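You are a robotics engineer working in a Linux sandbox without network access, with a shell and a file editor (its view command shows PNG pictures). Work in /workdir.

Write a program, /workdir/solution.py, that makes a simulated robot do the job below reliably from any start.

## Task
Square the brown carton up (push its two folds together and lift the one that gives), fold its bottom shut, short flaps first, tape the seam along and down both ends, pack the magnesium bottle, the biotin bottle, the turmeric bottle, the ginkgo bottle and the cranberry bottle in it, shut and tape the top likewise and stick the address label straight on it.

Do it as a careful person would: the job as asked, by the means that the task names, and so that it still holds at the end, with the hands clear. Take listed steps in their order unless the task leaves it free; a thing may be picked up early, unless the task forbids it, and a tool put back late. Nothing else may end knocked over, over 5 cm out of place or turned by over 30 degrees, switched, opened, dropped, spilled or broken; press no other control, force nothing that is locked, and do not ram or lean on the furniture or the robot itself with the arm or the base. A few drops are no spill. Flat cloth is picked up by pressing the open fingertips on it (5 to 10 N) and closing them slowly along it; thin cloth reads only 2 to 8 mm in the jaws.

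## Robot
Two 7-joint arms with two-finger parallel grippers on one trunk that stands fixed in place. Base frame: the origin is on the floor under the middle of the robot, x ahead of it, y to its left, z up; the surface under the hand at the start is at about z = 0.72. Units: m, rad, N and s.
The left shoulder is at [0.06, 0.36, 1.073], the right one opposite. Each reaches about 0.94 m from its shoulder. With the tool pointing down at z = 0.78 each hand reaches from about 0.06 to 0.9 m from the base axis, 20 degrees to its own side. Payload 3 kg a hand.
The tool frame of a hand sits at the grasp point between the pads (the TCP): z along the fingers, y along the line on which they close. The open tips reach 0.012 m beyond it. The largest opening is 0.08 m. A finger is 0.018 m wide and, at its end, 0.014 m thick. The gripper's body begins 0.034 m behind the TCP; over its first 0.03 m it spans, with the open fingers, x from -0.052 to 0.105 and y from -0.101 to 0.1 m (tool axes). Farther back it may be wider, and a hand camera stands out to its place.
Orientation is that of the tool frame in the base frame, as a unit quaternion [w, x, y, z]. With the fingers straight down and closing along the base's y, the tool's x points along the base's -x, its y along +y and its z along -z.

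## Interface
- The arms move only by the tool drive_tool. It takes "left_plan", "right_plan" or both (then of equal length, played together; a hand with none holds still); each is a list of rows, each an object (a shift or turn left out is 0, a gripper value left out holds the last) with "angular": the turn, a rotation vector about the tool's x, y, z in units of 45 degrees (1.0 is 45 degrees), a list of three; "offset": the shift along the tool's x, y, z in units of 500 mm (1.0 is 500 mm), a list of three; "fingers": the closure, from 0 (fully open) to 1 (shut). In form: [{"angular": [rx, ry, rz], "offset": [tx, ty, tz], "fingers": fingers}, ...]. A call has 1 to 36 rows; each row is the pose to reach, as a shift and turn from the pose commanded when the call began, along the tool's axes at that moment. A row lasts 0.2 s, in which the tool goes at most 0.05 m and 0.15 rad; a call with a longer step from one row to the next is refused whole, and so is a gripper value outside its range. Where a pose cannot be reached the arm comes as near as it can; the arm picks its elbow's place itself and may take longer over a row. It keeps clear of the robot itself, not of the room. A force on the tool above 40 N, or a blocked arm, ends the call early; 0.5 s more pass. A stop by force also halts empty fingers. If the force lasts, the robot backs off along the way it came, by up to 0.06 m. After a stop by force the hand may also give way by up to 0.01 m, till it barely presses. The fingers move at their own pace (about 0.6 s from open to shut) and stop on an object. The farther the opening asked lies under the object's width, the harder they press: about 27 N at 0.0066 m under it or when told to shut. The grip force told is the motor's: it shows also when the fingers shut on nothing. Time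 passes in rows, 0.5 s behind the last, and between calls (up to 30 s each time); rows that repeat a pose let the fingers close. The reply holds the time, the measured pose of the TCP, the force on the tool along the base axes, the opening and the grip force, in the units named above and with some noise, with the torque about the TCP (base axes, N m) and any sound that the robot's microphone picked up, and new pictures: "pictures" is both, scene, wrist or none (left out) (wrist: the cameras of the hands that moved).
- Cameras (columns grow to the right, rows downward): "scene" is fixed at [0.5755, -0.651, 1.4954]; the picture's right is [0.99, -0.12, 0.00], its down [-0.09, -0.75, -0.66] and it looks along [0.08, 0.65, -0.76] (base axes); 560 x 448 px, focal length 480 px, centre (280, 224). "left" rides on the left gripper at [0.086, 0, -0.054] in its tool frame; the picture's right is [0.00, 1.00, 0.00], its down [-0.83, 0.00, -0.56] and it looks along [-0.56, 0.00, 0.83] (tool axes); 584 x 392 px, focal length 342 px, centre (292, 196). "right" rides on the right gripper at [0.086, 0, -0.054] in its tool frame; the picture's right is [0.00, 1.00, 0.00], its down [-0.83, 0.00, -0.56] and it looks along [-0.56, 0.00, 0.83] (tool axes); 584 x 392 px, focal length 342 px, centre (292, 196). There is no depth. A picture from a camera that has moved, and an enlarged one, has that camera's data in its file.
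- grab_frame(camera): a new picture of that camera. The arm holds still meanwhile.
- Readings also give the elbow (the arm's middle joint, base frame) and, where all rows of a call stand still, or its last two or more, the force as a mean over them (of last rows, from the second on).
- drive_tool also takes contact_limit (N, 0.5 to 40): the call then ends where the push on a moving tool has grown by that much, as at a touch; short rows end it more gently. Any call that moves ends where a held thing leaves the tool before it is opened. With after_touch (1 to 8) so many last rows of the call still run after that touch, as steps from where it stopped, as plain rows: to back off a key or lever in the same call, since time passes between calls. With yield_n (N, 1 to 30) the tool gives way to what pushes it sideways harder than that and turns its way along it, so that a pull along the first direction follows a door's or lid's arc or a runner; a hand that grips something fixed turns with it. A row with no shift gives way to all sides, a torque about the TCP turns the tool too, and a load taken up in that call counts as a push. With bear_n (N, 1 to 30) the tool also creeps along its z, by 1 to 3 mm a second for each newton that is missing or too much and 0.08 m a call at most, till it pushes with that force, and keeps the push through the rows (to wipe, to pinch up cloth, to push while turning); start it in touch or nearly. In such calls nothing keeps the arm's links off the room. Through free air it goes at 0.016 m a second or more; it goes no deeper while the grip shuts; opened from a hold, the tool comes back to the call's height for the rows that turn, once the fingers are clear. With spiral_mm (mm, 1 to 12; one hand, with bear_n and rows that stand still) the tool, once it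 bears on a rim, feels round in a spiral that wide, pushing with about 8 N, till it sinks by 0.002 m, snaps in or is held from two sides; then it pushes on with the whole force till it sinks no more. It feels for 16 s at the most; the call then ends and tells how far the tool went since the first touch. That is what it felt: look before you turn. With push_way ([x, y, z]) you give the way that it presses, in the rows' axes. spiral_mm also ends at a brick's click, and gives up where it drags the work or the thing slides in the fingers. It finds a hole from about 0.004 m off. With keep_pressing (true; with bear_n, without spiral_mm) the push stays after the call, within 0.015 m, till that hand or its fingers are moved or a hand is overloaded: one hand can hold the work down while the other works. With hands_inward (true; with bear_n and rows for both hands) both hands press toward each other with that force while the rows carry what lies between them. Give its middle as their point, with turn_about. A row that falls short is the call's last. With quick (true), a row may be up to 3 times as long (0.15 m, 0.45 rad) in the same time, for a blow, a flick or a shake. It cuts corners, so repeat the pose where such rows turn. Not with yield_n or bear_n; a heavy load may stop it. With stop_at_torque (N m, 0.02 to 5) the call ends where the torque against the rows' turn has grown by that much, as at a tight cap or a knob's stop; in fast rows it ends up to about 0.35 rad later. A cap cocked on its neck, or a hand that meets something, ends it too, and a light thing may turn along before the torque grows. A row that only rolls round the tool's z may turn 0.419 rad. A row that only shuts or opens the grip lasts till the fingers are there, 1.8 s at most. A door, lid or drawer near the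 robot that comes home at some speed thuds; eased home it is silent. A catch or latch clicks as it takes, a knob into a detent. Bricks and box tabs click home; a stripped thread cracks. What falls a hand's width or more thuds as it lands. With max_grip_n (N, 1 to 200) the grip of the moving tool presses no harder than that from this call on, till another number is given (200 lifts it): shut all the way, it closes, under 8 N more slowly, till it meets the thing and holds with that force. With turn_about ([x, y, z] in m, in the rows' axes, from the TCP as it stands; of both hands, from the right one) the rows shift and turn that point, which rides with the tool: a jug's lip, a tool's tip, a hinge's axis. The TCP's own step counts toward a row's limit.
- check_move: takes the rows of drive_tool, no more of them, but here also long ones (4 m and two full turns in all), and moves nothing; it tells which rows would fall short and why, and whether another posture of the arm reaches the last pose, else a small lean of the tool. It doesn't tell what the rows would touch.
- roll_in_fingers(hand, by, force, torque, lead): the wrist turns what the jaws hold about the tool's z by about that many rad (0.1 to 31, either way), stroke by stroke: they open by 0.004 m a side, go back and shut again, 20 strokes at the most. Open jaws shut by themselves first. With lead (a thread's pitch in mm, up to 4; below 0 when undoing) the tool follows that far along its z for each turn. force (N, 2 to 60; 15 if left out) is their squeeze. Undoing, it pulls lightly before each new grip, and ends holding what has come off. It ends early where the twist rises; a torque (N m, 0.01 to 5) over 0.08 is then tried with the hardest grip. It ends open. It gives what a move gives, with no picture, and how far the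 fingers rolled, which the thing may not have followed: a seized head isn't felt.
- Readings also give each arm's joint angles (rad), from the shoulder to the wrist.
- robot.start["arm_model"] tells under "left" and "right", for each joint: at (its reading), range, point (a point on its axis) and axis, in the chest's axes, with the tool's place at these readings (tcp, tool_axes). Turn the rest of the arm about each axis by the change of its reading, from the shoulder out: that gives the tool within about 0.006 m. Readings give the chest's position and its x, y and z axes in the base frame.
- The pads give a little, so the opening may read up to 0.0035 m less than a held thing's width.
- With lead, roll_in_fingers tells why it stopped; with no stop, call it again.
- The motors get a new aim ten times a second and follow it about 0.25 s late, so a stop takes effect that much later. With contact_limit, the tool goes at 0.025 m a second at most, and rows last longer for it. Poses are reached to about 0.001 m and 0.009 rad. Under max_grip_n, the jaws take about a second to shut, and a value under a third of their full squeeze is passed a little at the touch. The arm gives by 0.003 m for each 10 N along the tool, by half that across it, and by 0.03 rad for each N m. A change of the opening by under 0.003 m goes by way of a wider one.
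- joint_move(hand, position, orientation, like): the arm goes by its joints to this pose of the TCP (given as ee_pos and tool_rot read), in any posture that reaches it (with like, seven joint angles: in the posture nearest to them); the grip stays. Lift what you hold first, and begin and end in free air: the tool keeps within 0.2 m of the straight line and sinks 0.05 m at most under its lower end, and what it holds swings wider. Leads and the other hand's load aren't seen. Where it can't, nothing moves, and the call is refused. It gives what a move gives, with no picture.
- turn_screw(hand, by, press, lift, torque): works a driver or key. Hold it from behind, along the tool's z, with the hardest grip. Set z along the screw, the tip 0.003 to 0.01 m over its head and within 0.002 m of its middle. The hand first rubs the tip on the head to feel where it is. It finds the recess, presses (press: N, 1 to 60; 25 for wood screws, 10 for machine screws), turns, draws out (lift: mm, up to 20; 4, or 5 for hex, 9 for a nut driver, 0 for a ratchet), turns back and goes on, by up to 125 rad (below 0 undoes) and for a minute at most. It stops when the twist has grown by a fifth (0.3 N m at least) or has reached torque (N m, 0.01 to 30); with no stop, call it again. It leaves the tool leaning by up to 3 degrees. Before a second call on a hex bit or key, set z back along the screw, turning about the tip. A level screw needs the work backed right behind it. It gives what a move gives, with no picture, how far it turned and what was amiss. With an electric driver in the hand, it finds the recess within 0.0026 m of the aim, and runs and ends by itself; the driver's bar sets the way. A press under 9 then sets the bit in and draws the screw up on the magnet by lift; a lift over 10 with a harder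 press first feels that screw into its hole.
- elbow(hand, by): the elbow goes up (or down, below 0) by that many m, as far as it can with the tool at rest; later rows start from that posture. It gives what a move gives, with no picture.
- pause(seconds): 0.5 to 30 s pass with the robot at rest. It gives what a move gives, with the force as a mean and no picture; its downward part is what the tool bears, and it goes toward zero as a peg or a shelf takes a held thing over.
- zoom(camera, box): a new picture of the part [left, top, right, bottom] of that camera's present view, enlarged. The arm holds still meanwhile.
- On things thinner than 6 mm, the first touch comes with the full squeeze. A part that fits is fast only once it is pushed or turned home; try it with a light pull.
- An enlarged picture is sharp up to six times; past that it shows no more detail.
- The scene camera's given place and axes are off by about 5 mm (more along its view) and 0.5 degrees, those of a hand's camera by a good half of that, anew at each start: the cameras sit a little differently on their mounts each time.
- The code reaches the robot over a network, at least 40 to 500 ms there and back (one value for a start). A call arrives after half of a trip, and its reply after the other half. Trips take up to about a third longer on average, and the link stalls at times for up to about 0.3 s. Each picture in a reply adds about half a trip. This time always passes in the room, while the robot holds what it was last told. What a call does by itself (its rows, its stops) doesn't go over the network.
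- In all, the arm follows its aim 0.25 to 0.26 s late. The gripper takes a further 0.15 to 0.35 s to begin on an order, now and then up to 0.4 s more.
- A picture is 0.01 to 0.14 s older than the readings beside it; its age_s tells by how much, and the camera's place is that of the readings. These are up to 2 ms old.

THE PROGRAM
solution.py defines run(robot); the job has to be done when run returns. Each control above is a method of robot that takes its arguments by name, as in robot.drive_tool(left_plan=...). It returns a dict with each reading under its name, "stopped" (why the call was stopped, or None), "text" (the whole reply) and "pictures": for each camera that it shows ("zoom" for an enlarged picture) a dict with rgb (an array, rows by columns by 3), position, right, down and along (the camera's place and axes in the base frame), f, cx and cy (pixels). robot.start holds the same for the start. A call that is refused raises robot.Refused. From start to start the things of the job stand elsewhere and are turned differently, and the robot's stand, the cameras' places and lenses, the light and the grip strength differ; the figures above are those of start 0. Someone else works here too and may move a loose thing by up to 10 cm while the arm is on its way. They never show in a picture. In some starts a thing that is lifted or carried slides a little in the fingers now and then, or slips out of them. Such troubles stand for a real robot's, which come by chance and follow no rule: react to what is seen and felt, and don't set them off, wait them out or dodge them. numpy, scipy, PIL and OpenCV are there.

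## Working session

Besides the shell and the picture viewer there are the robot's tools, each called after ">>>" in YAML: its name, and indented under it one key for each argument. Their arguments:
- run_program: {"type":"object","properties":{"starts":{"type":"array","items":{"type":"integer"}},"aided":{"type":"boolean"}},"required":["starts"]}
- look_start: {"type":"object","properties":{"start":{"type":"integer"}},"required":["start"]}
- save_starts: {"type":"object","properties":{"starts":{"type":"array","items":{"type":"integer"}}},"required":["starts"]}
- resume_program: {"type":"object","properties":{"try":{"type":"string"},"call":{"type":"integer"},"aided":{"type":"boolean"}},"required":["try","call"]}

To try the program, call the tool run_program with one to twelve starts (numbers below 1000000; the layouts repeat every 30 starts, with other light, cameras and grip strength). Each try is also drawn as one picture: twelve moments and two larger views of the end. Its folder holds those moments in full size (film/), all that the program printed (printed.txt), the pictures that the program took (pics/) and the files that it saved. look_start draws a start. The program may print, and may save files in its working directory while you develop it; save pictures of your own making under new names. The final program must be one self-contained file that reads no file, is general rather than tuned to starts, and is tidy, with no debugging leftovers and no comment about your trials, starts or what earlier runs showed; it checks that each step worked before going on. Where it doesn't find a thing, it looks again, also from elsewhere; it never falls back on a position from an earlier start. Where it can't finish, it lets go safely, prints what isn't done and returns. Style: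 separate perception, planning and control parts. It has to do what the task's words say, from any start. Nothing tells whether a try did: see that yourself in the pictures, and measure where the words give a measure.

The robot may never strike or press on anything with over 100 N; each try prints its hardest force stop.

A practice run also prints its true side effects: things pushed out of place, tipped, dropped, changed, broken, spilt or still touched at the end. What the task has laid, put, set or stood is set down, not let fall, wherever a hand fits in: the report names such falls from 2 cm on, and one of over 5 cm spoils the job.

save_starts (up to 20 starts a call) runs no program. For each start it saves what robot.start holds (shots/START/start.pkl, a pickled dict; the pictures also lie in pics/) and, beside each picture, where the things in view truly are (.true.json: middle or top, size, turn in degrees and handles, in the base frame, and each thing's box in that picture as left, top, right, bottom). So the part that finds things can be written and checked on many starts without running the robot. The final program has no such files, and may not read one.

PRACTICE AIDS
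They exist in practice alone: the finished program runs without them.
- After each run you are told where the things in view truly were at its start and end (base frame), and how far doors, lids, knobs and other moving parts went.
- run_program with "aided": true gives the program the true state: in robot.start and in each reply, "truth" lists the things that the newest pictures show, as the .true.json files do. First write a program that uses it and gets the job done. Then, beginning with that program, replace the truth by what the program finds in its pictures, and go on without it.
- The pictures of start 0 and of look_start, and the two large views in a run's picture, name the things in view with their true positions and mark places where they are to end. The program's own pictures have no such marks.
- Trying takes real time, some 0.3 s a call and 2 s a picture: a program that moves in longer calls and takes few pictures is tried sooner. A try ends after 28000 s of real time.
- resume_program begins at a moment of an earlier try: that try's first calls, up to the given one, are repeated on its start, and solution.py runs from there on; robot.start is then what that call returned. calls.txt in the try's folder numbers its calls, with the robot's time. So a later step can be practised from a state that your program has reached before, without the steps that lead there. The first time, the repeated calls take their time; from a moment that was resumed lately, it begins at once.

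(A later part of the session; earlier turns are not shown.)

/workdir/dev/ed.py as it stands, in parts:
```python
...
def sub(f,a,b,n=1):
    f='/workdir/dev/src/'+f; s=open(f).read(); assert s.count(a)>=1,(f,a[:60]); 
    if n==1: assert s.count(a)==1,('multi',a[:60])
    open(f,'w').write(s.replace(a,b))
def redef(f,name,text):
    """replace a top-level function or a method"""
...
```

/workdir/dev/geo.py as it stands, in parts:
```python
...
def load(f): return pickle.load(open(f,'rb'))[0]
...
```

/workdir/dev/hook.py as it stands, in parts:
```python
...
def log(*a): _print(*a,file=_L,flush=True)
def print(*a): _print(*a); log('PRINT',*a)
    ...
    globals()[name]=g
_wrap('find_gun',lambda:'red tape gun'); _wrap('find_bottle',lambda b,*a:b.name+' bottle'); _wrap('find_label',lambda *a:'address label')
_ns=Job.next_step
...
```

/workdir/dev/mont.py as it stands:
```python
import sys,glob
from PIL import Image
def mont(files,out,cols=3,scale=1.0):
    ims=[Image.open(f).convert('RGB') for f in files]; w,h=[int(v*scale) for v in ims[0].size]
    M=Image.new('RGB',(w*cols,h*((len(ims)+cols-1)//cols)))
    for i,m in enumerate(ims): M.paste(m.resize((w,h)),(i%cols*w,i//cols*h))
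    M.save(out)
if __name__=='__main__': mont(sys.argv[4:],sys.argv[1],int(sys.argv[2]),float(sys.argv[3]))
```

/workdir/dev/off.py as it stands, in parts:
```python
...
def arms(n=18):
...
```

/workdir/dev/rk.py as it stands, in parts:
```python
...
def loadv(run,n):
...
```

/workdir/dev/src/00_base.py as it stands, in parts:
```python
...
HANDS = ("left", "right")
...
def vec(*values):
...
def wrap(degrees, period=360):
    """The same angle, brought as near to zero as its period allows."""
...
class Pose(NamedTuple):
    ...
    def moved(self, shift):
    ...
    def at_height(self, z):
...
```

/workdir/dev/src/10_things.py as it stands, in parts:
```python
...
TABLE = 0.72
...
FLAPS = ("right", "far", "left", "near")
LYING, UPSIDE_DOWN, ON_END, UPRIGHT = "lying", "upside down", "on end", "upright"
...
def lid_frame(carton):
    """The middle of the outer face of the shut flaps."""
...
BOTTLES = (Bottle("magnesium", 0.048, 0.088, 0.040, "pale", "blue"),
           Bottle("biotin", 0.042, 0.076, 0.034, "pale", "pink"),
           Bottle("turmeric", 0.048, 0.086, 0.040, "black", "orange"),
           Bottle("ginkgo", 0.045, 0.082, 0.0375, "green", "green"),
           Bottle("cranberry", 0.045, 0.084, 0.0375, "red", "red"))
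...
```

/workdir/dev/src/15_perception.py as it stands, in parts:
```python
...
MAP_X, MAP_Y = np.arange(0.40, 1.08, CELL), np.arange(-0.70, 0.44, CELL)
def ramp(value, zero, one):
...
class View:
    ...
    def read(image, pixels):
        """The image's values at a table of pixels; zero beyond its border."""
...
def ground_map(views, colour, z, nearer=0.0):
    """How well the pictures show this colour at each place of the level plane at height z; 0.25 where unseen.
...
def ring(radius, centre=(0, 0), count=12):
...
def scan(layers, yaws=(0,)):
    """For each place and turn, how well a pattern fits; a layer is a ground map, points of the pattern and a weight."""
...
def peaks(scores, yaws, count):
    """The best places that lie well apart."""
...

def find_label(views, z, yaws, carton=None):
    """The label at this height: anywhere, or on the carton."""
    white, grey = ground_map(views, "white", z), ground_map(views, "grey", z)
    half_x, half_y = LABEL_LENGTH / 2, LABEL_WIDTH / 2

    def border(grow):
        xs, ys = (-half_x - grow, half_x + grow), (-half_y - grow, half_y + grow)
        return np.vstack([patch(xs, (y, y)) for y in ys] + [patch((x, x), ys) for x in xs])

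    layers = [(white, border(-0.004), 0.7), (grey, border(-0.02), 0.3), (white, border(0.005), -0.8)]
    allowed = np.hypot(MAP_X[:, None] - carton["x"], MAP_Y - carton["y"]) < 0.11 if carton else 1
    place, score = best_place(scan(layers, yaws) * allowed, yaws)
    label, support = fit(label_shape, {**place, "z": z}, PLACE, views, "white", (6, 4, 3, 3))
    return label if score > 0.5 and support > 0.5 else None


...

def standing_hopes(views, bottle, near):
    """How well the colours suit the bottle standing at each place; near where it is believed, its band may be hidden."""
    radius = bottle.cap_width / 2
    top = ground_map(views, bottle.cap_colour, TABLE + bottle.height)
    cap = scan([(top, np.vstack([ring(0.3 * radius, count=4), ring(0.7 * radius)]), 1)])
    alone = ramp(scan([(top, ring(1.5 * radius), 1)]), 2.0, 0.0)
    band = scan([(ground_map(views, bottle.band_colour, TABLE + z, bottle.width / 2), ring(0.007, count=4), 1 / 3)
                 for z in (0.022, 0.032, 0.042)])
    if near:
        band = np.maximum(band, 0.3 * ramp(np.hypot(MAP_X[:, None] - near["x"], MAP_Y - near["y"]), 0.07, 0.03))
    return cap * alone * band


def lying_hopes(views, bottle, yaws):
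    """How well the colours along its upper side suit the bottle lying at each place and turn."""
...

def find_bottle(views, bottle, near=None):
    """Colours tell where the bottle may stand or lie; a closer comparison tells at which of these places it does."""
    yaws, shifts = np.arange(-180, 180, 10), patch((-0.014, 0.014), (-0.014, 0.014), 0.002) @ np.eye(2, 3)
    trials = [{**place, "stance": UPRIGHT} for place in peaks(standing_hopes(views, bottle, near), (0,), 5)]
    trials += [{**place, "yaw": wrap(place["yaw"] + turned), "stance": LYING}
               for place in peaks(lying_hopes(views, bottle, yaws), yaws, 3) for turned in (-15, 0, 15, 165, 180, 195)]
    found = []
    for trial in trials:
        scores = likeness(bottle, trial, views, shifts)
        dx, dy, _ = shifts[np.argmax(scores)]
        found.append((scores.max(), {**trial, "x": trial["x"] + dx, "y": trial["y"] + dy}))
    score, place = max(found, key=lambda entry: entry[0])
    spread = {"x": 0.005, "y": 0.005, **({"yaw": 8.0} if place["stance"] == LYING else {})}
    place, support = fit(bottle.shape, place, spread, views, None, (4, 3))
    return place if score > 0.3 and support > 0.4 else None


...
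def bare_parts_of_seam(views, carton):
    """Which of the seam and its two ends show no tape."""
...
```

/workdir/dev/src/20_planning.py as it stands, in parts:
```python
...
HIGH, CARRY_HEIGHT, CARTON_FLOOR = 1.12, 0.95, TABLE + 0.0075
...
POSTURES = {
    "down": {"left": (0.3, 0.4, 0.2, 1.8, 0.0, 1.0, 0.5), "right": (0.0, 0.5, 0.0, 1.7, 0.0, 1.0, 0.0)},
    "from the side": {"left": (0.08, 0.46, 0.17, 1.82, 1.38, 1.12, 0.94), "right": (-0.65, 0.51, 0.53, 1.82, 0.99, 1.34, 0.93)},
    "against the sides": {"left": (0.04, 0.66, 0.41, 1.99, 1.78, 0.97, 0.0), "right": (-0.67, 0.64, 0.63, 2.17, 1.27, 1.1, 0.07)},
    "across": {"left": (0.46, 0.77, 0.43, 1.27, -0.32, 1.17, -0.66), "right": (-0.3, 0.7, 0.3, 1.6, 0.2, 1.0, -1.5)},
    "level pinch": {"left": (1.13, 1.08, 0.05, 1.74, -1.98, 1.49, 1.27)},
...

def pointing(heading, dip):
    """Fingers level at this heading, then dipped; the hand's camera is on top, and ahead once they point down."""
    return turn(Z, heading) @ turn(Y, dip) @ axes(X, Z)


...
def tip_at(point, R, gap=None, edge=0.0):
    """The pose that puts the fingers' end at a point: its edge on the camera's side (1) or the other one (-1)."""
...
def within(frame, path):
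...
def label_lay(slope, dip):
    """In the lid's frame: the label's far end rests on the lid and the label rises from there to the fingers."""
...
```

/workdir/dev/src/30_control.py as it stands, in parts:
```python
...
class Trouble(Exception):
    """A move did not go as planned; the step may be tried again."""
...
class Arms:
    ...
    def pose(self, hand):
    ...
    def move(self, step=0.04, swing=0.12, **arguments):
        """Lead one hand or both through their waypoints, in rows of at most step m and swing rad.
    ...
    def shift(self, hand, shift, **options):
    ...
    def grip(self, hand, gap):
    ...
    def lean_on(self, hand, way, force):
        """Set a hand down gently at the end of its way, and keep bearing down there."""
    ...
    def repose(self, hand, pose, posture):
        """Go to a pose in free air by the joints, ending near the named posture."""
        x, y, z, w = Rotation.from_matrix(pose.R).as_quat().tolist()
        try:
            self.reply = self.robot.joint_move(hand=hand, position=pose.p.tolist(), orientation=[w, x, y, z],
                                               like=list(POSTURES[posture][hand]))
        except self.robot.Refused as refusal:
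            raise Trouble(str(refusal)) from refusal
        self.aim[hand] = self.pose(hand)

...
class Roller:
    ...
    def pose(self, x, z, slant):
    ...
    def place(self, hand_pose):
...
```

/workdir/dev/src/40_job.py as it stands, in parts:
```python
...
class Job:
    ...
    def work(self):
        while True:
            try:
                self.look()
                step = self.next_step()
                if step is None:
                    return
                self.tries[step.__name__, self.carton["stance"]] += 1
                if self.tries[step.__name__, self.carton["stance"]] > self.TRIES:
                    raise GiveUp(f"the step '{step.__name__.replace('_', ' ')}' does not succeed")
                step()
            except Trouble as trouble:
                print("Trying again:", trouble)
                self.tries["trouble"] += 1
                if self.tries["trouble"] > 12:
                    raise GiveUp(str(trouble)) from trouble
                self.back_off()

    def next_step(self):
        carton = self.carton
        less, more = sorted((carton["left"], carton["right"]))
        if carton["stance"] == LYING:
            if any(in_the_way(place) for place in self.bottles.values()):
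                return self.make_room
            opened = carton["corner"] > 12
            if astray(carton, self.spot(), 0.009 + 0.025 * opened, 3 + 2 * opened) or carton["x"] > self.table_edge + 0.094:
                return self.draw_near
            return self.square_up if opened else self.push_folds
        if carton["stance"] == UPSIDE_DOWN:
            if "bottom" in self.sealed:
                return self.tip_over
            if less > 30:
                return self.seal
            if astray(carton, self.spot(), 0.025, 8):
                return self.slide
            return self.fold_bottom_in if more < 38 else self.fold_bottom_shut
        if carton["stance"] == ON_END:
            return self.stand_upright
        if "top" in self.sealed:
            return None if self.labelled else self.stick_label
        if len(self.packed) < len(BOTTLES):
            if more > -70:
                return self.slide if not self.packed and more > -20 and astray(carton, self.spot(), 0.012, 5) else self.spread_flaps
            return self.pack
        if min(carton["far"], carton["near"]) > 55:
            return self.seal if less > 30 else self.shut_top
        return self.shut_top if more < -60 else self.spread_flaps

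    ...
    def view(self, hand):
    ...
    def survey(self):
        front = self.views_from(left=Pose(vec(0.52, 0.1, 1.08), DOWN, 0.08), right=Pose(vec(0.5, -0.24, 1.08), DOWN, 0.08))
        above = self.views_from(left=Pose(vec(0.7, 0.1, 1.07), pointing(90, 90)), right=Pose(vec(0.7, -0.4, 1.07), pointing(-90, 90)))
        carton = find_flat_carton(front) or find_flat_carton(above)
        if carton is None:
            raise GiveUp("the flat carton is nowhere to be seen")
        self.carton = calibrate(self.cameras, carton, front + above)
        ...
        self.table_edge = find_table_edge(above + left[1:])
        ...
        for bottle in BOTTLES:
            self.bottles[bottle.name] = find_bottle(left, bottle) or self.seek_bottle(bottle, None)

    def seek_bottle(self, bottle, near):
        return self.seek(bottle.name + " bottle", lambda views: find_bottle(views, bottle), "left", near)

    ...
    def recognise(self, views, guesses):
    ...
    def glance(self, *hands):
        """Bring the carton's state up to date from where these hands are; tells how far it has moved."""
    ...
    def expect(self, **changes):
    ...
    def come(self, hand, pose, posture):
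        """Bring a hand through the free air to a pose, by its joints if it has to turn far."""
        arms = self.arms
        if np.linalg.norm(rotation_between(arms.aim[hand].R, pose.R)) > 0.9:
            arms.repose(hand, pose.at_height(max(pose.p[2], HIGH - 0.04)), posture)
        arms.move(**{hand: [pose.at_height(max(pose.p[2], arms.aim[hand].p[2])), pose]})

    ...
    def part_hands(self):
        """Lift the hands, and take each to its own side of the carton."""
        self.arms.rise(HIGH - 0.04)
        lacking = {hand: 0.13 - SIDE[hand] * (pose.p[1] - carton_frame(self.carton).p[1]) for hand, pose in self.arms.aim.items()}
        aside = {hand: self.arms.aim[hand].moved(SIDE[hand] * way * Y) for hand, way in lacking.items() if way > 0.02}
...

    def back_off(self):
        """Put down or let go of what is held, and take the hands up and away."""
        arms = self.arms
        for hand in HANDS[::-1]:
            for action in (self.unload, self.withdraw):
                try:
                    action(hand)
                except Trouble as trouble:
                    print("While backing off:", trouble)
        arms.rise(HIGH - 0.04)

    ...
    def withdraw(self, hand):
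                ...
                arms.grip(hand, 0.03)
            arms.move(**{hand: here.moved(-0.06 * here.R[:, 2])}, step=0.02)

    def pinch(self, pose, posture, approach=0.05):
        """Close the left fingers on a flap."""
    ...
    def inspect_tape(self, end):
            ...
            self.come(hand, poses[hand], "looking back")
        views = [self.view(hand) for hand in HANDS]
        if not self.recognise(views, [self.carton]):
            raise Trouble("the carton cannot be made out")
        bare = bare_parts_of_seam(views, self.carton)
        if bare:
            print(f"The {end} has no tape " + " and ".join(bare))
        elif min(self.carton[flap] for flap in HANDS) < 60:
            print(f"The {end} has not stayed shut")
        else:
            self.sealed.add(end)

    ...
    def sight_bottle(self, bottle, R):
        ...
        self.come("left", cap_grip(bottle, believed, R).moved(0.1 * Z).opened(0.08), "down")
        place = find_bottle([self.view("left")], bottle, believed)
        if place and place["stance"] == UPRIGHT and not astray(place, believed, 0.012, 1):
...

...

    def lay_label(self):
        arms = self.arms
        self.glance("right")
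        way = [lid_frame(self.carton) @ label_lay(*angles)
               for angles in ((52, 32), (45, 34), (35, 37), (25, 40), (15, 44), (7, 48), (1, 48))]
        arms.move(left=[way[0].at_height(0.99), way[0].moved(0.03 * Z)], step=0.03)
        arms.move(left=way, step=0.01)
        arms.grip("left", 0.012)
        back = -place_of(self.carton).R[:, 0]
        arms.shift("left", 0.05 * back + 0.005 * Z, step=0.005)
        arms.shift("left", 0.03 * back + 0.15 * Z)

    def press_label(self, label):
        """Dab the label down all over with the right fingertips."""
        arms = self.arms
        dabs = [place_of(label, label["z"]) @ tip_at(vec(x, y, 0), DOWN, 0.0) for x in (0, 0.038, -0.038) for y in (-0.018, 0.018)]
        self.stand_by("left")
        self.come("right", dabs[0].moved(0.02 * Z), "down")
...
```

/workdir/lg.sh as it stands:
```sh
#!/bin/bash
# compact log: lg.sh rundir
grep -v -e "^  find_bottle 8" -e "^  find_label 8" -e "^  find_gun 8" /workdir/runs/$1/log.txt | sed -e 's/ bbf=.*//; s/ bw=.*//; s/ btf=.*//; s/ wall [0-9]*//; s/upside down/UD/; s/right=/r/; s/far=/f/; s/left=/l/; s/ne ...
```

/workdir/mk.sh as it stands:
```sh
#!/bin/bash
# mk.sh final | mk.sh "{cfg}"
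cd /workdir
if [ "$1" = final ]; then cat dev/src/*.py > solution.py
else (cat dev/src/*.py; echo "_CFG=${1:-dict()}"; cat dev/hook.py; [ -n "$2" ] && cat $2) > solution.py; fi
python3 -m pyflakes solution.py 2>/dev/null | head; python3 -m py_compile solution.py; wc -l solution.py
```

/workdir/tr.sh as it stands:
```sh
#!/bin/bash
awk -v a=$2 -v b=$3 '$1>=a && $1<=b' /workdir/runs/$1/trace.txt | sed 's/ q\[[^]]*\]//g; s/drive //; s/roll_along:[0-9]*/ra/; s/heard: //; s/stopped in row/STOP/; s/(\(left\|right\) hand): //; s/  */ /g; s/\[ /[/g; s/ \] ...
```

```bash
cd /workdir; cat > /tmp/e.py <<'EOF'
exec(open('/workdir/dev/ed.py').read())
redef(P,'standing_hopes','''
def standing_hopes(views, bottle):
    """How well the colours suit the bottle standing at each place."""
    radius = bottle.cap_width / 2
    top = ground_map(views, bottle.cap_colour, TABLE + bottle.height)
    cap = scan([(top, np.vstack([ring(0.3 * radius, count=4), ring(0.7 * radius)]), 1)])
    alone = ramp(scan([(top, ring(1.5 * radius), 1)]), 2.0, 0.0)
    band = scan([(ground_map(views, bottle.band_colour, TABLE + z, bottle.width / 2), ring(0.007, count=4), 1 / 3)
                 for z in (0.022, 0.032, 0.042)])
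    return cap * alone * band
''')
sub(P,'def find_bottle(views, bottle, near=None):','def find_bottle(views, bottle, table_edge, near=None):')
sub(P,'''    trials = [{**place, "stance": UPRIGHT} for place in peaks(standing_hopes(views, bottle, near), (0,), 5)]
''','''    on_table = MAP_X[:, None] > table_edge
    trials = [{**place, "stance": UPRIGHT} for place in peaks(on_table * standing_hopes(views, bottle), (0,), 5)]
''')
sub(P,'''peaks(lying_hopes(views, bottle, yaws), yaws, 3)''','''peaks(on_table * lying_hopes(views, bottle, yaws), yaws, 3)''')
sub(P,'''    found = []
    for trial in trials:
''','''    found = []
    for trial in trials + [near] * bool(near):
''')
sub(J,'find_bottle(left, bottle)','find_bottle(left, bottle, self.table_edge)')
sub(J,'find_bottle(views, bottle)','find_bottle(views, bottle, self.table_edge)')
sub(J,'find_bottle([self.view("left")], bottle, believed)','find_bottle([self.view("left")], bottle, self.table_edge, believed)')
sub(L,'''def pointing(heading, dip):''','''def joints_for(hand, posture, R):
    """The joint angles of a posture; pointing down, the last joint follows the hand's turn as far as its range allows."""
    yaw = wrap(np.degrees(np.arctan2(-R[0, 1], R[1, 1])) + 70) - 70
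    return (vec(*POSTURES[posture][hand]) + np.eye(7)[6] * np.radians(yaw) * (posture == "down")).tolist()


def pointing(heading, dip):''')
sub(C,'like=list(POSTURES[posture][hand]))','like=joints_for(hand, posture, pose.R))')
sub(J,'''            arms.repose(hand, pose.at_height(max(pose.p[2], HIGH - 0.04)), posture)
''','''            arms.rise(HIGH - 0.04, hand)
            arms.repose(hand, pose.at_height(max(pose.p[2], HIGH - 0.04)), posture)
''')
redef(C,'rise','''
    def rise(self, height, *hands):
        """Lift those of the hands that are lower than this."""
        low = {hand: self.aim[hand].at_height(height) for hand in hands if self.aim[hand].p[2] < height - 0.05}
        if low:
            self.move(**low)
''')
sub(J,'''        self.arms.rise(HIGH - 0.04)
        lacking''','''        self.arms.rise(HIGH - 0.04, *HANDS)
        lacking''')
redef(J,'back_off','''
    def back_off(self):
        """Put down or let go of what is held, and take the hands up and away."""
        for action in (self.unload, self.withdraw):
            for hand in HANDS[::-1]:
                try:
                    action(hand)
                except Trouble as trouble:
                    print("While backing off:", trouble)
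''')
sub(J,'''            arms.move(**{hand: here.moved(-0.06 * here.R[:, 2])}, step=0.02)
''','''            arms.move(**{hand: here.moved(-0.06 * here.R[:, 2])}, step=0.02)
            arms.rise(HIGH - 0.04, hand)
''')
EOF
python3 /tmp/e.py; python3 - <<'EOF'
import pickle,numpy as np
m=pickle.load(open('/workdir/shots/18/start.pkl','rb'))['arm_model']
for h in m: print(h,np.round(m[h]['range'],2).tolist())
EOF
cat > /tmp/t.py <<'EOF'
exec(open('/workdir/dev/rk.py').read())
import re
from multiprocessing import Pool
def job(a):
    run,n,name,xy=a; b=next(b for b in BOTTLES if b.name==name)
    v=loadv(run,n); r=find_bottle([v],b,.545,dict(x=xy[0]+.004,y=xy[1]-.004,yaw=0,stance=UPRIGHT)); r0=find_bottle([v],b,.545)
    return run,n,name,r and (r['stance'][0],round(1000*np.hypot(r['x']-xy[0],r['y']-xy[1]),1)),r0 and (r0['stance'][0],round(1000*np.hypot(r0['x']-xy[0],r0['y']-xy[1]),1))
T={60:(.72,.125),61:(.703,.132),63:(.733,.113),64:(.716,.114),65:(.696,.104),66:(.723,.12),67:(.7,.128),68:(.677,.09),69:(.715,.125),71:(.698,.089)}
A=[]
for s,xy in T.items():
    run='076_start%d'%s; ns=[int(m) for m in re.findall(r'find_bottle (\d+) turmeric',open('/workdir/runs/%s/log.txt'%run).read()) if int(m)>200]
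    A+=[(run,ns[0],'turmeric',xy)]
for r in Pool(2).map(job,A): print(r)
EOF
python3 /tmp/t.py
```

```text
left [[-2.86, 2.86], [-1.73, 1.73], [-2.86, 2.86], [0.1, 3.04], [-2.86, 2.86], [-0.58, 3.12], [-3.65, 2.08]]
right [[-2.86, 2.86], [-1.73, 1.73], [-2.86, 2.86], [0.1, 3.04], [-2.86, 2.86], [-0.58, 3.12], [-3.65, 2.08]]
('076_start60', 345, 'turmeric', ('u', np.float64(0.5)), ('u', np.float64(0.8)))
('076_start61', 339, 'turmeric', ('u', np.float64(2.0)), ('u', np.float64(2.0)))
('076_start63', 335, 'turmeric', ('u', np.float64(1.5)), ('u', np.float64(1.2)))
('076_start64', 351, 'turmeric', ('u', np.float64(0.4)), ('u', np.float64(0.4)))
('076_start65', 351, 'turmeric', ('u', np.float64(0.4)), ('u', np.float64(0.4)))
('076_start66', 323, 'turmeric', ('u', np.float64(1.9)), ('u', np.float64(1.7)))
('076_start67', 304, 'turmeric', ('u', np.float64(1.9)), ('u', np.float64(1.9)))
('076_start68', 351, 'turmeric', ('u', np.float64(1.5)), ('u', np.float64(1.6)))
('076_start69', 326, 'turmeric', ('u', np.float64(2.0)), ('u', np.float64(2.0)))
('076_start71', 342, 'turmeric', ('u', np.float64(0.6)), ('u', np.float64(1.4)))
```

```bash
cd /workdir; cat > /tmp/e.py <<'EOF'
exec(open('/workdir/dev/ed.py').read())
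sub(C,'self.aim[hand].p[2] < height - 0.05}','self.aim[hand].p[2] < height - 0.005}')
sub(J,'''            if "bottom" in self.sealed:
                return self.tip_over''','''            if "bottom" in self.sealed and less > 60:
                return self.tip_over''')
sub(J,'''        if "top" in self.sealed:
            return None if self.labelled else self.stick_label
''','''        if self.labelled:
            return None
        if "top" in self.sealed and less > 60:
            return self.stick_label
''')
sub(J,'''        elif min(self.carton[flap] for flap in HANDS) < 60:
            print(f"The {end} has not stayed shut")
''','')
sub(J,'''        views = [self.view(hand) for hand in HANDS]
        if not self.recognise(views, [self.carton]):
            raise Trouble("the carton cannot be made out")
        bare = bare_parts_of_seam(views, self.carton)
''','''        views = [self.view(hand) for hand in HANDS]
        self.expect(**dict.fromkeys(FLAPS, 90.0))
        if not self.recognise(views, [self.carton]):
            raise Trouble("the carton cannot be made out")
        bare = bare_parts_of_seam(views, self.carton)
''')
EOF
python3 /tmp/e.py; sed -i 's/lambda b,\*a:b.name/lambda b,*a:b.name/' dev/hook.py; ./mk.sh "dict(maxtries=3,maxtrouble=2,state='/workdir/runs/076_start65/state323.pkl')"
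```

```text
2111 solution.py
```

>>> resume_program:
  try: "076_start65"
  call: 323

```text
start 65: the program ran to its end; ended at 984 s after 266 calls; force stops 0; side effects: order label is still touched; picture: runs/077_start65/film.png
truly, at the start (base frame, m): brown carton middle [0.708, -0.083, 0.722], turned -91.0 degrees; magnesium bottle middle [0.616, 0.142, 0.764], turned -96.0 degrees; brown carton inside top [0.659, -0.082, 0.798], turned -91.0 degrees; biotin bottle middle [0.671, 0.218, 0.758], turned -86.0 degrees; turmeric bottle middle [0.696, 0.104, 0.763], turned -62.0 degrees; ginkgo bottle middle [0.756, 0.234, 0.761], turned -69.0 degrees; cranberry bottle middle [0.793, 0.077, 0.762], turned -64.0 degrees; address label middle [0.912, 0.233, 0.795], turned -97.0 degrees; brown carton back wall middle [0.706, -0.233, 0.731], turned to 178.0 degrees (shut 90.0, open 0.0); brown carton back bottom flap middle [0.612, -0.232, 0.731], turned to 0.0 degrees (shut 90.0, open 0.0); brown carton back top flap middle [0.8, -0.235, 0.731], turned to 0.0 degrees (shut 90.0, open 0.0); brown carton front bottom flap middle [0.614, -0.082, 0.722], turned to 0.0 degrees (shut 90.0, open 0.0); brown carton left bottom flap middle [0.619, -0.052, 0.728], turned to 0.0 degrees (shut 90.0, open 0.0); brown carton left wall middle [0.709, -0.053, 0.728], turned to 2.0 degrees (shut 90.0, open 0.0); red tape gun middle [0.753, -0.411, 0.749], turned 9.0 degrees; brown carton front top flap middle [0.802, -0.085, 0.722], turned to 0.0 degrees (shut 90.0, open 0.0)
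truly, at the end (base frame, m): brown carton middle [0.625, -0.04, 0.777], turned 0.0 degrees; address label middle [0.438, 0.014, 1.052], turned 26.0 degrees; brown carton left top flap middle [0.558, -0.115, 0.829], turned to 89.9 degrees (shut 90.0, open 0.0); brown carton front top flap middle [0.624, -0.078, 0.833], turned to 90.2 degrees (shut 90.0, open 0.0); brown carton back top flap middle [0.63, -0.155, 0.833], turned to 90.1 degrees (shut 90.0, open 0.0); brown carton left wall middle [0.52, -0.116, 0.777], turned to 87.6 degrees (shut 90.0, open 0.0); brown carton back wall middle [0.63, -0.194, 0.777], turned to 92.4 degrees (shut 90.0, open 0.0); brown carton right top flap middle [0.696, -0.119, 0.829], turned to 89.9 degrees (shut 90.0, open 0.0); brown carton right wall middle [0.734, -0.118, 0.777], turned to 87.6 degrees (shut 90.0, open 0.0)
truly, parts that move: brown carton back wall turns from 90 (shut) to 0 (open) degrees: 178 at the start, 45 to 178 on the way, 92.4 at the end; brown carton back bottom flap turns from 90 (shut) to 0 (open) degrees: 0 at the start, -1.5 to 90.3 on the way, 90 at the end; brown carton back top flap turns from 90 (shut) to 0 (open) degrees: 0 at the start, -159.1 to 90.7 on the way, 90.1 at the end; brown carton front bottom flap turns from 90 (shut) to 0 (open) degrees: 0 at the start, -1.5 to 90.3 on the way, 90 at the end; brown carton left bottom flap turns from 90 (shut) to 0 (open) degrees: 0 at the start, 0 to 91.6 on the way, 89.7 at the end; brown carton left wall turns from 90 (shut) to 0 (open) degrees: 2 at the start, 2 to 135 on the way, 87.6 at the end; brown carton front top flap turns from 90 (shut) to 0 (open) degrees: 0 at the start, -160.9 to 90.3 on the way, 90.2 at the end; brown carton left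 top flap turns from 90 (shut) to 0 (open) degrees: 0 at the start, 0 to 101.1 on the way, 89.9 at the end
Trying again: the fingers did not catch the ginkgo bottle
Trying again: the label is not on the lid
Trying again: the label is not on the lid
```

```bash
cd /workdir; ./lg.sh 077_start65 150 | grep -v "^  see.*sup 0.9"; grep -n "close_on" runs/077_start65/trace.txt | sed 's/  */ /g' | cut -c1-200 | sed -n 10,22p; grep -E "label" runs/077_start65/trace.txt | sed 's/  */ /g; s/q\[.*\]//' | cut -c1-150 | head -12
```

```text
STEP pack call 327 t=555
  find_bottle 330 magnesium x=0.617 y=0.142 yaw=0 stance=upright 
  find_bottle 344 biotin x=0.670 y=0.218 yaw=0 stance=upright 
  find_bottle 356 turmeric x=0.696 y=0.104 yaw=0 stance=upright 
  find_bottle 370 ginkgo x=0.756 y=0.234 yaw=0 stance=upright 
PRINT Trying again: the fingers did not catch the ginkgo
  see 382 upright x=0.624 y=-0.118 yaw=-1 c92 r-86 f1 l-86 n1 sup 0.88  
STEP pack call 382 t=643
  find_bottle 385 ginkgo x=0.701 y=0.192 yaw=0 stance=upright 
  find_bottle 389 ginkgo x=0.701 y=0.190 yaw=0 stance=upright 
  find_bottle 391 ginkgo x=0.701 y=0.190 yaw=0 stance=upright 
  find_bottle 403 cranberry x=0.794 y=0.078 yaw=0 stance=upright 
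STEP shut_top call 418 t=697
  find_gun 447 red tape gun x=0.760 y=-0.447 yaw=7 
  seat 455 {'aside': 0.0018, 'sink': 0.003, 'pivot': -0.0766} 
  seat 458 {'aside': 0.0007, 'sink': 0.0035, 'pivot': -0.3213} 
  roll 461 8 6 [ 3. -2. -1.] grip 44
  roll 469 11 10 [ 1. -2. -4.] grip 44
  roll 483 26 19 [10. -2. -5.] grip 44
  TEXT 510 tape:1715 heard: snap
  see 524 upright x=0.629 y=-0.116 yaw=-0 c92 r97 f88 l90 n88 sup 0.87  
STEP stick_label call 531 t=891
  find_label 533 address label None 
  find_label 537 address label x=0.913 y=0.233 yaw=-7 z=0.795 
  find_label 553 address label None 
PRINT Trying again: the label is not on the lid
  see 557 upright x=0.626 y=-0.116 yaw=-1 c92 r84 f88 l87 n88 sup 0.87  
STEP stick_label call 557 t=934
  find_label 559 address label None 
  find_label 563 address label None 
  find_label 565 address label None 
  find_label 567 address label None 
  find_label 569 address label x=0.981 y=0.091 yaw=-12 z=0.795 
  TEXT 573 take_label:1973 left hand out of reach, approached as far as the arm can: row 4 (row 4: the arm is stretched; short by 0.012 m and 0.0 rad)
  find_label 585 address label None 
PRINT Trying again: the label is not on the lid
  see 589 upright x=0.627 y=-0.116 yaw=-1 c92 r85 f88 l84 n88 sup 0.74  
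STEP stick_label call 589 t=983
STOPPED by dev
END t=983 calls 589
40:372 630 drive close_on:1780 L [0.75 0.235 0.837] F[-0.3 0.1 1.8] g0.0583 q[ 0.2 0.7 -0. 1.7 -0. 0.6 0.2] | 
41:373 632 drive close_on:1781 L [0.758 0.233 0.801] F[-0.1 -0.6 0.7] g0.0583 q[ 0.2 0.8 -0. 1.7 -0. 0.6 0.2] | 
42:374 633 drive close_on:1781 L [0.757 0.233 0.801] F[-0.8 -0.6 0. ] g0.0000 q[ 0.2 0.8 -0. 1.7 -0. 0.6 0.2] | 
43:375 634 drive close_on:1783 L [0.757 0.233 0.801] F[0.8 0.1 0.5] g0.0613 q[ 0.2 0.8 -0. 1.7 -0. 0.6 0.2] | 
44:376 636 drive close_on:1784 L [0.752 0.235 0.915] F[0.2 0.3 0.6] g0.0574 q[ 0.2 0.6 -0. 1.7 -0. 0.7 0.2] | 
55:393 659 drive close_on:1780 L [0.696 0.192 0.835] F[0.7 0.2 0.6] g0.0581 q[ 0.2 0.6 0.1 1.9 -0.2 0.5 0.4] | 
56:394 661 drive close_on:1781 L [0.702 0.19 0.801] F[-0.1 -0.6 -0.1] g0.0581 q[ 0.2 0.7 0.1 1.9 -0.2 0.5 0.4] | 
57:395 662 drive close_on:1781 L [0.702 0.191 0.801] F[ 0.4 -0.1 -0.6] g0.0366 q[ 0.2 0.7 0.1 1.9 -0.2 0.5 0.4] | 
65:405 678 drive close_on:1780 L [0.789 0.077 0.838] F[0.6 1.3 0.1] g0.0581 q[ 0.3 1. 0.1 1.2 -0.1 0.8 0.5] | 
66:406 680 drive close_on:1781 L [0.792 0.078 0.802] F[0. 0. 0.] g0.0581 q[ 0.3 1. 0.1 1.2 -0.1 0.8 0.5] | 
67:407 682 drive close_on:1781 L [0.792 0.078 0.802] F[-0.6 0.7 -0.8] g0.0365 q[ 0.3 1. 0.1 1.2 -0.1 0.8 0.5] | 
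541 906 drive take_label:1973 L [0.865 0.239 0.811] F[-1.1 -0.1 0.7] g0.0499  | 
542 908 drive take_label:1974 L [0.866 0.239 0.812] F[ 0.7 -0.2 2.8] g0.0005  | 
543 912 drive take_label:1975 L [0.727 0.258 0.894] F[-0.2 0.1 -0.4] g0.0005  | 
544 914 drive take_label:1977 L [0.725 0.257 0.992] F[ 1. 0.2 -0.1] g0.0005  | 
546 918 drive lay_label:1984 L [ 0.603 -0.145 0.942] F[-0.7 0.2 1.4] g0.0001  | 
547 921 drive lay_label:1985 L [ 0.577 -0.143 0.861] F[-0.6 0.7 0.5] g0.0001  | 
548 922 drive lay_label:1986 L [ 0.577 -0.144 0.861] F[ 0. 0.3 -0.3] g0.0121  | 
549 925 drive lay_label:1988 L [ 0.529 -0.142 0.866] F[ 0.5 -0.6 -0.5] g0.0121  | 
550 926 drive lay_label:1989 L [ 0.5 -0.142 1.014] F[ 1.1 0.1 -0.9] g0.0121  | 
573 957 drive take_label:1973 L [0.924 0.102 0.817] F[0.4 1.2 0.8] g0.0502  | left hand out of reach, approached as far as the arm can: row 4 (row 4: 
574 958 drive take_label:1974 L [0.924 0.102 0.818] F[ 0. -0.9 0.8] g0.0004  | 
575 963 drive take_label:1975 L [0.8 0.128 0.895] F[-0.1 -1.2 -0.5] g0.0004  | 
```

```bash
cd /workdir; ls runs/077_start65/v5[3-6]*.png runs/077_start65/film; python3 dev/mont.py /tmp/a.png 3 0.75 runs/077_start65/v{537,545,553,556,561,569}.png; for r in 067_start2 067_start3 067_start8; do grep -E "_label" runs/$r/trace.txt | sed 's/  */ /g; s/q\[.*\]//' | cut -c1-90 | grep -v -e press -e come | head -9; done
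```

```text
runs/077_start65/v530.png
runs/077_start65/v531.png
runs/077_start65/v533.png
runs/077_start65/v535.png
runs/077_start65/v537.png
runs/077_start65/v545.png
runs/077_start65/v553.png
runs/077_start65/v556.png
runs/077_start65/v557.png
runs/077_start65/v559.png
runs/077_start65/v561.png
runs/077_start65/v563.png
runs/077_start65/v565.png
runs/077_start65/v567.png
runs/077_start65/v569.png

runs/077_start65/film:
00_0s.png
01_33s.png
02_73s.png
03_107s.png
04_154s.png
05_228s.png
06_354s.png
07_487s.png
08_641s.png
09_750s.png
10_880s.png
11_984s.png
474 851 drive take_label:1676 L [0.879 0.206 0.812] F[-0.3 -0.4 0.2] g0.0499  | 
475 852 drive take_label:1677 L [0.88 0.206 0.813] F[ 1.3 -0.8 1.6] g0.0000  | 
476 857 drive take_label:1678 L [0.744 0.175 0.893] F[ 0.4 -0.5 -0.6] g0.0000  | 
477 858 drive take_label:1680 L [0.745 0.176 0.99 ] F[ 0.8 0.2 -0.6] g0.0000  | 
479 862 drive lay_label:1687 L [ 0.597 -0.153 0.943] F[-0.1 0.7 0.4] g0.0000  | 
480 865 drive lay_label:1688 L [ 0.576 -0.152 0.863] F[-0.1 0. -0.5] g0.0000  | 
481 867 drive lay_label:1689 L [ 0.576 -0.152 0.863] F[ 0.1 0.1 -1. ] g0.0123  | 
482 869 drive lay_label:1691 L [ 0.526 -0.155 0.868] F[0.5 0.4 0.2] g0.0123  | 
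483 871 drive lay_label:1692 L [ 0.495 -0.156 1.018] F[ 0.4 0.3 -0.3] g0.0123  | 
475 853 drive take_label:1676 L [0.897 0.217 0.815] F[-0.4 -0.7 0.5] g0.0498  | 
476 854 drive take_label:1677 L [0.896 0.217 0.814] F[-1.1 -0.1 0.6] g0.0004  | 
477 859 drive take_label:1678 L [0.779 0.143 0.893] F[ 0.3 0. -0.4] g0.0004  | 
478 860 drive take_label:1680 L [0.777 0.145 0.989] F[0.5 0.5 0. ] g0.0004  | 
480 864 drive lay_label:1687 L [ 0.603 -0.145 0.941] F[0.1 0.9 0.4] g0.0004  | 
481 867 drive lay_label:1688 L [ 0.58 -0.146 0.86 ] F[-0.5 0.2 2. ] g0.0004  | 
482 868 drive lay_label:1689 L [ 0.58 -0.146 0.86 ] F[-0.2 -0.4 0.4] g0.0126  | 
483 871 drive lay_label:1691 L [ 0.531 -0.148 0.866] F[0.6 0.2 0.1] g0.0126  | 
484 872 drive lay_label:1692 L [ 0.501 -0.148 1.017] F[ 0.5 -0.1 -0.3] g0.0126  | 
564 1011 drive take_label:1676 L [0.883 0.181 0.812] F[1.2 0.3 0.6] g0.0501  | 
565 1013 drive take_label:1677 L [0.884 0.181 0.812] F[ 0.5 -0.1 -0.6] g0.0004  | 
566 1017 drive take_label:1678 L [0.756 0.24 0.893] F[ 0.2 0. -0.3] g0.0004  | 
567 1019 drive take_label:1680 L [0.758 0.24 0.99 ] F[ 0.7 0. -0.8] g0.0004  | 
569 1023 drive lay_label:1687 L [ 0.599 -0.144 0.942] F[-0.7 -0.4 -1.1] g0.0004  | 
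570 1026 drive lay_label:1688 L [ 0.577 -0.144 0.86 ] F[0. 0.9 0. ] g0.0004  | 
571 1027 drive lay_label:1689 L [ 0.577 -0.143 0.86 ] F[-0.4 -0.7 0.5] g0.0125  | 
572 1030 drive lay_label:1691 L [ 0.526 -0.141 0.866] F[-0.1 0.2 0.1] g0.0125  | 
573 1031 drive lay_label:1692 L [ 0.497 -0.138 1.015] F[ 0.8 0.2 -1. ] g0.0125  | 
```

View /tmp/a.png

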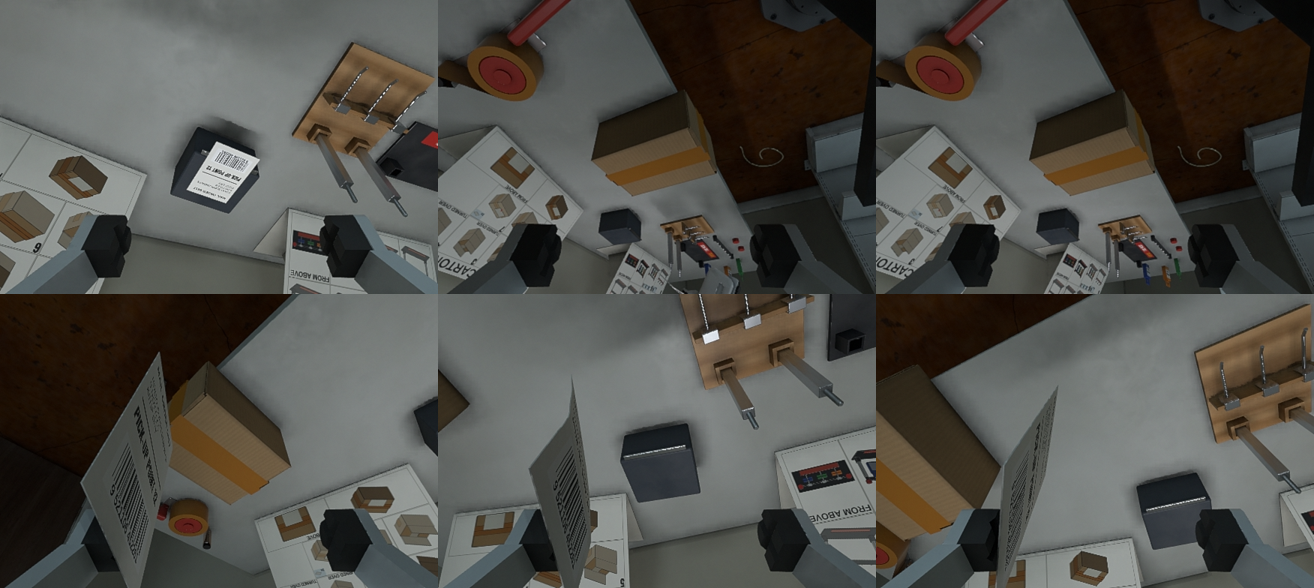

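```bash
cd /workdir; cat > /tmp/e.py <<'EOF'
exec(open('/workdir/dev/ed.py').read())
sub(P,'''def find_label(views, z, yaws, carton=None):
    """The label at this height: anywhere, or on the carton."""''','''def find_label(views, z, yaws, near=None):
    """The label lying at this height: anywhere, or within a hand's length of a place."""''')
sub(P,'''np.hypot(MAP_X[:, None] - carton["x"], MAP_Y - carton["y"]) < 0.11 if carton else 1''','''np.hypot(MAP_X[:, None] - near["x"], MAP_Y - near["y"]) < 0.11 if near else 1''')
open('/workdir/dev/src/'+L,'a').write('''

LABEL_PIN = tip_at(vec(0.035, -0.03, 0), pointing(0, 112), 0.0, 1)
''')
redef(J,'lay_label','''
    def lay_label(self):
        """Lay the label on the lid, and pin it with the right fingertips while the left ones come away from its glue."""
        arms = self.arms
        self.glance("right")
        lid = lid_frame(self.carton)
        way, pin = within(lid, [label_lay(*angles) for angles in LABEL_LAY]), lid @ LABEL_PIN
        arms.move(left=[way[0].at_height(0.99), way[0].moved(0.03 * Z)], step=0.03)
        self.view("right")
        self.come("right", pin.moved(vec(0.04, -0.22, 0.15)), "down")
        arms.move(left=way, step=0.01)
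        arms.lean_on("right", [pin.moved(vec(0.04, 0, 0.06)), pin], 10)
        arms.grip("left", 0.012)
        arms.shift("left", lid.R @ vec(-0.05, 0, 0.005), step=0.005)
        arms.shift("left", lid.R @ vec(-0.03, 0, 0.15))
        arms.shift("right", vec(0, -0.05, 0.15))
''')
sub(L,'''LABEL_PIN =''','''LABEL_LAY = ((52, 32), (45, 34), (35, 37), (25, 40), (15, 44), (7, 48), (1, 48))
LABEL_PIN =''')
EOF
python3 /tmp/e.py; ./mk.sh "dict(maxtries=1,maxtrouble=0,state='/workdir/runs/077_start65/state531.pkl')"; tail -3 runs/077_start65/calls.txt | cut -c1-100; grep -n "^ *531\b" runs/077_start65/calls.txt | cut -c1-100; ls runs/077_start65/state*
```

```text
2119 solution.py
587 983.3 s drive_tool
588 983.3 s grab_frame
589 983.5 s grab_frame
531:531 891.2 s grab_frame
runs/077_start65/state327.pkl
runs/077_start65/state382.pkl
runs/077_start65/state418.pkl
runs/077_start65/state531.pkl
runs/077_start65/state557.pkl
runs/077_start65/state589.pkl
```

>>> resume_program:
  try: "077_start65"
  call: 531

```text
start 65: the program ran to its end; ended at 997 s after 65 calls; force stops 0; side effects: none; picture: runs/078_start65/film.png
truly, at the start (base frame, m): brown carton middle [0.708, -0.083, 0.722], turned -91.0 degrees; magnesium bottle middle [0.616, 0.142, 0.764], turned -96.0 degrees; brown carton inside top [0.659, -0.082, 0.798], turned -91.0 degrees; biotin bottle middle [0.671, 0.218, 0.758], turned -86.0 degrees; turmeric bottle middle [0.696, 0.104, 0.763], turned -62.0 degrees; ginkgo bottle middle [0.756, 0.234, 0.761], turned -69.0 degrees; cranberry bottle middle [0.793, 0.077, 0.762], turned -64.0 degrees; address label middle [0.912, 0.233, 0.795], turned -97.0 degrees; brown carton back wall middle [0.706, -0.233, 0.731], turned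 to 178.0 degrees (shut 90.0, open 0.0); brown carton back bottom flap middle [0.612, -0.232, 0.731], turned to 0.0 degrees (shut 90.0, open 0.0); brown carton back top flap middle [0.8, -0.235, 0.731], turned to 0.0 degrees (shut 90.0, open 0.0); brown carton front bottom flap middle [0.614, -0.082, 0.722], turned to 0.0 degrees (shut 90.0, open 0.0); brown carton left bottom flap middle [0.619, -0.052, 0.728], turned to 0.0 degrees (shut 90.0, open 0.0); brown carton left wall middle [0.709, -0.053, 0.728], turned to 2.0 degrees (shut 90.0, open 0.0); red tape gun middle [0.753, -0.411, 0.749], turned 9.0 degrees; brown carton front top flap middle [0.802, -0.085, 0.722], turned to 0.0 degrees (shut 90.0, open 0.0)
truly, at the end (base frame, m): brown carton middle [0.625, -0.043, 0.777], turned -1.0 degrees; address label middle [0.621, -0.149, 0.835], turned -91.0 degrees; brown carton left top flap middle [0.559, -0.118, 0.829], turned to 89.9 degrees (shut 90.0, open 0.0); brown carton front top flap middle [0.625, -0.081, 0.833], turned to 90.2 degrees (shut 90.0, open 0.0); brown carton back top flap middle [0.63, -0.159, 0.833], turned to 90.2 degrees (shut 90.0, open 0.0); brown carton left wall middle [0.52, -0.119, 0.777], turned to 87.6 degrees (shut 90.0, open 0.0); brown carton back wall middle [0.629, -0.197, 0.777], turned to 92.4 degrees (shut 90.0, open 0.0); brown carton right top flap middle [0.696, -0.122, 0.829], turned to 89.9 degrees (shut 90.0, open 0.0); brown carton front bottom flap middle [0.625, -0.081, 0.722], turned to 90.0 degrees (shut 90.0, open 0.0); brown carton right wall middle [0.734, -0.122, 0.777], turned to 87.6 degrees (shut 90.0, open 0.0)
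truly, parts that move: brown carton back wall turns from 90 (shut) to 0 (open) degrees: 178 at the start, 92.4 to 178 on the way, 92.4 at the end; brown carton back bottom flap turns from 90 (shut) to 0 (open) degrees: 0 at the start, 0 to 90 on the way, 90 at the end; brown carton back top flap turns from 90 (shut) to 0 (open) degrees: 0 at the start, -103.7 to 90.7 on the way, 90.2 at the end; brown carton front bottom flap turns from 90 (shut) to 0 (open) degrees: 0 at the start, 0 to 90.1 on the way, 90 at the end; brown carton left bottom flap turns from 90 (shut) to 0 (open) degrees: 0 at the start, 0 to 89.8 on the way, 89.7 at the end; brown carton left wall turns from 90 (shut) to 0 (open) degrees: 2 at the start, 2 to 87.6 on the way, 87.6 at the end; brown carton front top flap turns from 90 (shut) to 0 (open) degrees: 0 at the start, -108.3 to 90.3 on the way, 90.2 at the end; brown carton left top flap turns from 90 (shut) to 0 (open) degrees: 0.2 at the start, 0.2 to 101.1 on the way, 89.9 at the end
The carton is packed, taped and labelled.
```

```bash
cd /workdir; ./lg.sh 078_start65 200; ./tr.sh 078_start65 541 565 120; ls runs/078_start65/v*.png
```

```text
  see 535 upright x=0.628 y=-0.119 yaw=-1 c93 r86 f88 l87 n88 sup 0.90  
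STEP stick_label call 535 t=894
  see 537 upright x=0.627 y=-0.118 yaw=-1 c92 r84 f88 l87 n88 sup 0.99  
  find_label 537 address label None 
  find_label 541 address label x=0.913 y=0.233 yaw=-7 z=0.795 
  see 549 upright x=0.627 y=-0.118 yaw=-1 c92 r84 f88 l87 n88 sup 0.98  
  TEXT 560 lay_label:1996 left hand out of reach, approached as far as the arm can: row 4 (row 4: the arm would meet the other arm; short by 0.011 m and 0.0 rad)
  see 566 upright x=0.627 y=-0.119 yaw=-1 c92 r84 f88 l87 n88 sup 0.97  
  find_label 566 address label x=0.621 y=-0.147 yaw=-1 z=0.834 
  see 592 upright x=0.627 y=-0.119 yaw=-1 c92 r84 f88 l87 n88 sup 0.98  
  find_label 592 address label x=0.621 y=-0.148 yaw=-1 z=0.834 
  see 596 upright x=0.627 y=-0.119 yaw=-1 c93 r86 f88 l84 n88 sup 0.91  
STEP None call 596 t=996
PRINT The carton is packed, taped and labelled.
END t=996 calls 596
542 904 come:1425 L [0.725 0.16 1.078] F[0.5 0.3 -1.] g0.0801 | 
543 907 joint come:1426 L [0.807 0.246 1.08] F[0.4 -0.2 -0.2] g0.0801 | 
544 909 come:1427 L [0.805 0.247 0.85] F[0.9 0.8 0.4] g0.0501 | 
545 910 take_label:1977 L [0.864 0.24 0.814] F[-0.6 0. -0.7] g0.0501 | 
546 912 take_label:1978 L [0.864 0.24 0.814] F[3.5 0.2 0.8] g0.0002 | 
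547 916 take_label:1979 L [0.727 0.256 0.892] F[-0.1 -0.8 0.6] g0.0002 | 
548 918 take_label:1981 L [0.726 0.256 0.989] F[-1. 0.4 -0.5] g0.0002 | 
550 922 lay_label:1989 L [0.602 -0.148 0.94] F[-0.1 -0.9 -0.5] g0.0002 | 
552 926 joint come:1426 R [0.698 -0.368 1.08] F[0.1 0.2 -0.6] g0.0800 | 
553 928 come:1427 R [0.696 -0.371 0.999] F[-0.3 -0.4 -0.7] g0.0000 | 
554 931 lay_label:1992 L [0.578 -0.146 0.861] F[-0.8 1.4 5.2] g0.0002 | 
555 934 lay_label:1993 R [0.66 -0.148 0.865] F[0.3 1.2 0.1] g0.0000 | 
556 936 lay_label:1993 R [0.659 -0.149 0.85] F[-0.5 0.3 -0.1] g0.0000 | STOP 4 the force on the tool changed by as much 
557 938 lay_label:1993 R [0.659 -0.148 0.85] F[-2.9 -1. 8.7] g0.0000 | 
558 939 lay_label:1994 L [0.578 -0.146 0.862] F[0.6 0. -0.4] g0.0124 | 
559 942 lay_label:1995 L [0.529 -0.145 0.866] F[0. 0.9 0.2] g0.0124 | 
560 943 lay_label:1996 L [0.501 -0.144 1.005] F[0.3 0.6 -0.3] g0.0124 | left hand out of reach, approached as far as the
561 945 lay_label:1997 R [0.66 -0.199 0.997] F[-0.1 -0.5 0.3] g0.0000 | 
562 947 come:1427 L [0.48 0.175 1.127] F[0.3 0.4 0.2] g0.0797 | 
563 948 come:1425 R [0.659 -0.198 1.076] F[-0.4 0.2 0.4] g0.0000 | 
564 952 joint come:1426 R [0.483 -0.412 1.128] F[-0.5 -0.8 -0.5] g0.0000 | 
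565 953 come:1427 R [0.483 -0.412 1.128] F[-0.5 1.2 -0.4] g0.0799 | 
runs/078_start65/v534.png
runs/078_start65/v535.png
runs/078_start65/v537.png
runs/078_start65/v539.png
runs/078_start65/v541.png
runs/078_start65/v549.png
runs/078_start65/v551.png
runs/078_start65/v566.png
runs/078_start65/v592.png
runs/078_start65/v595.png
runs/078_start65/v596.png
```

```bash
cd /workdir; python3 dev/mont.py /tmp/a.png 2 1 runs/078_start65/v{551,592}.png
```

```text
(no output)
```

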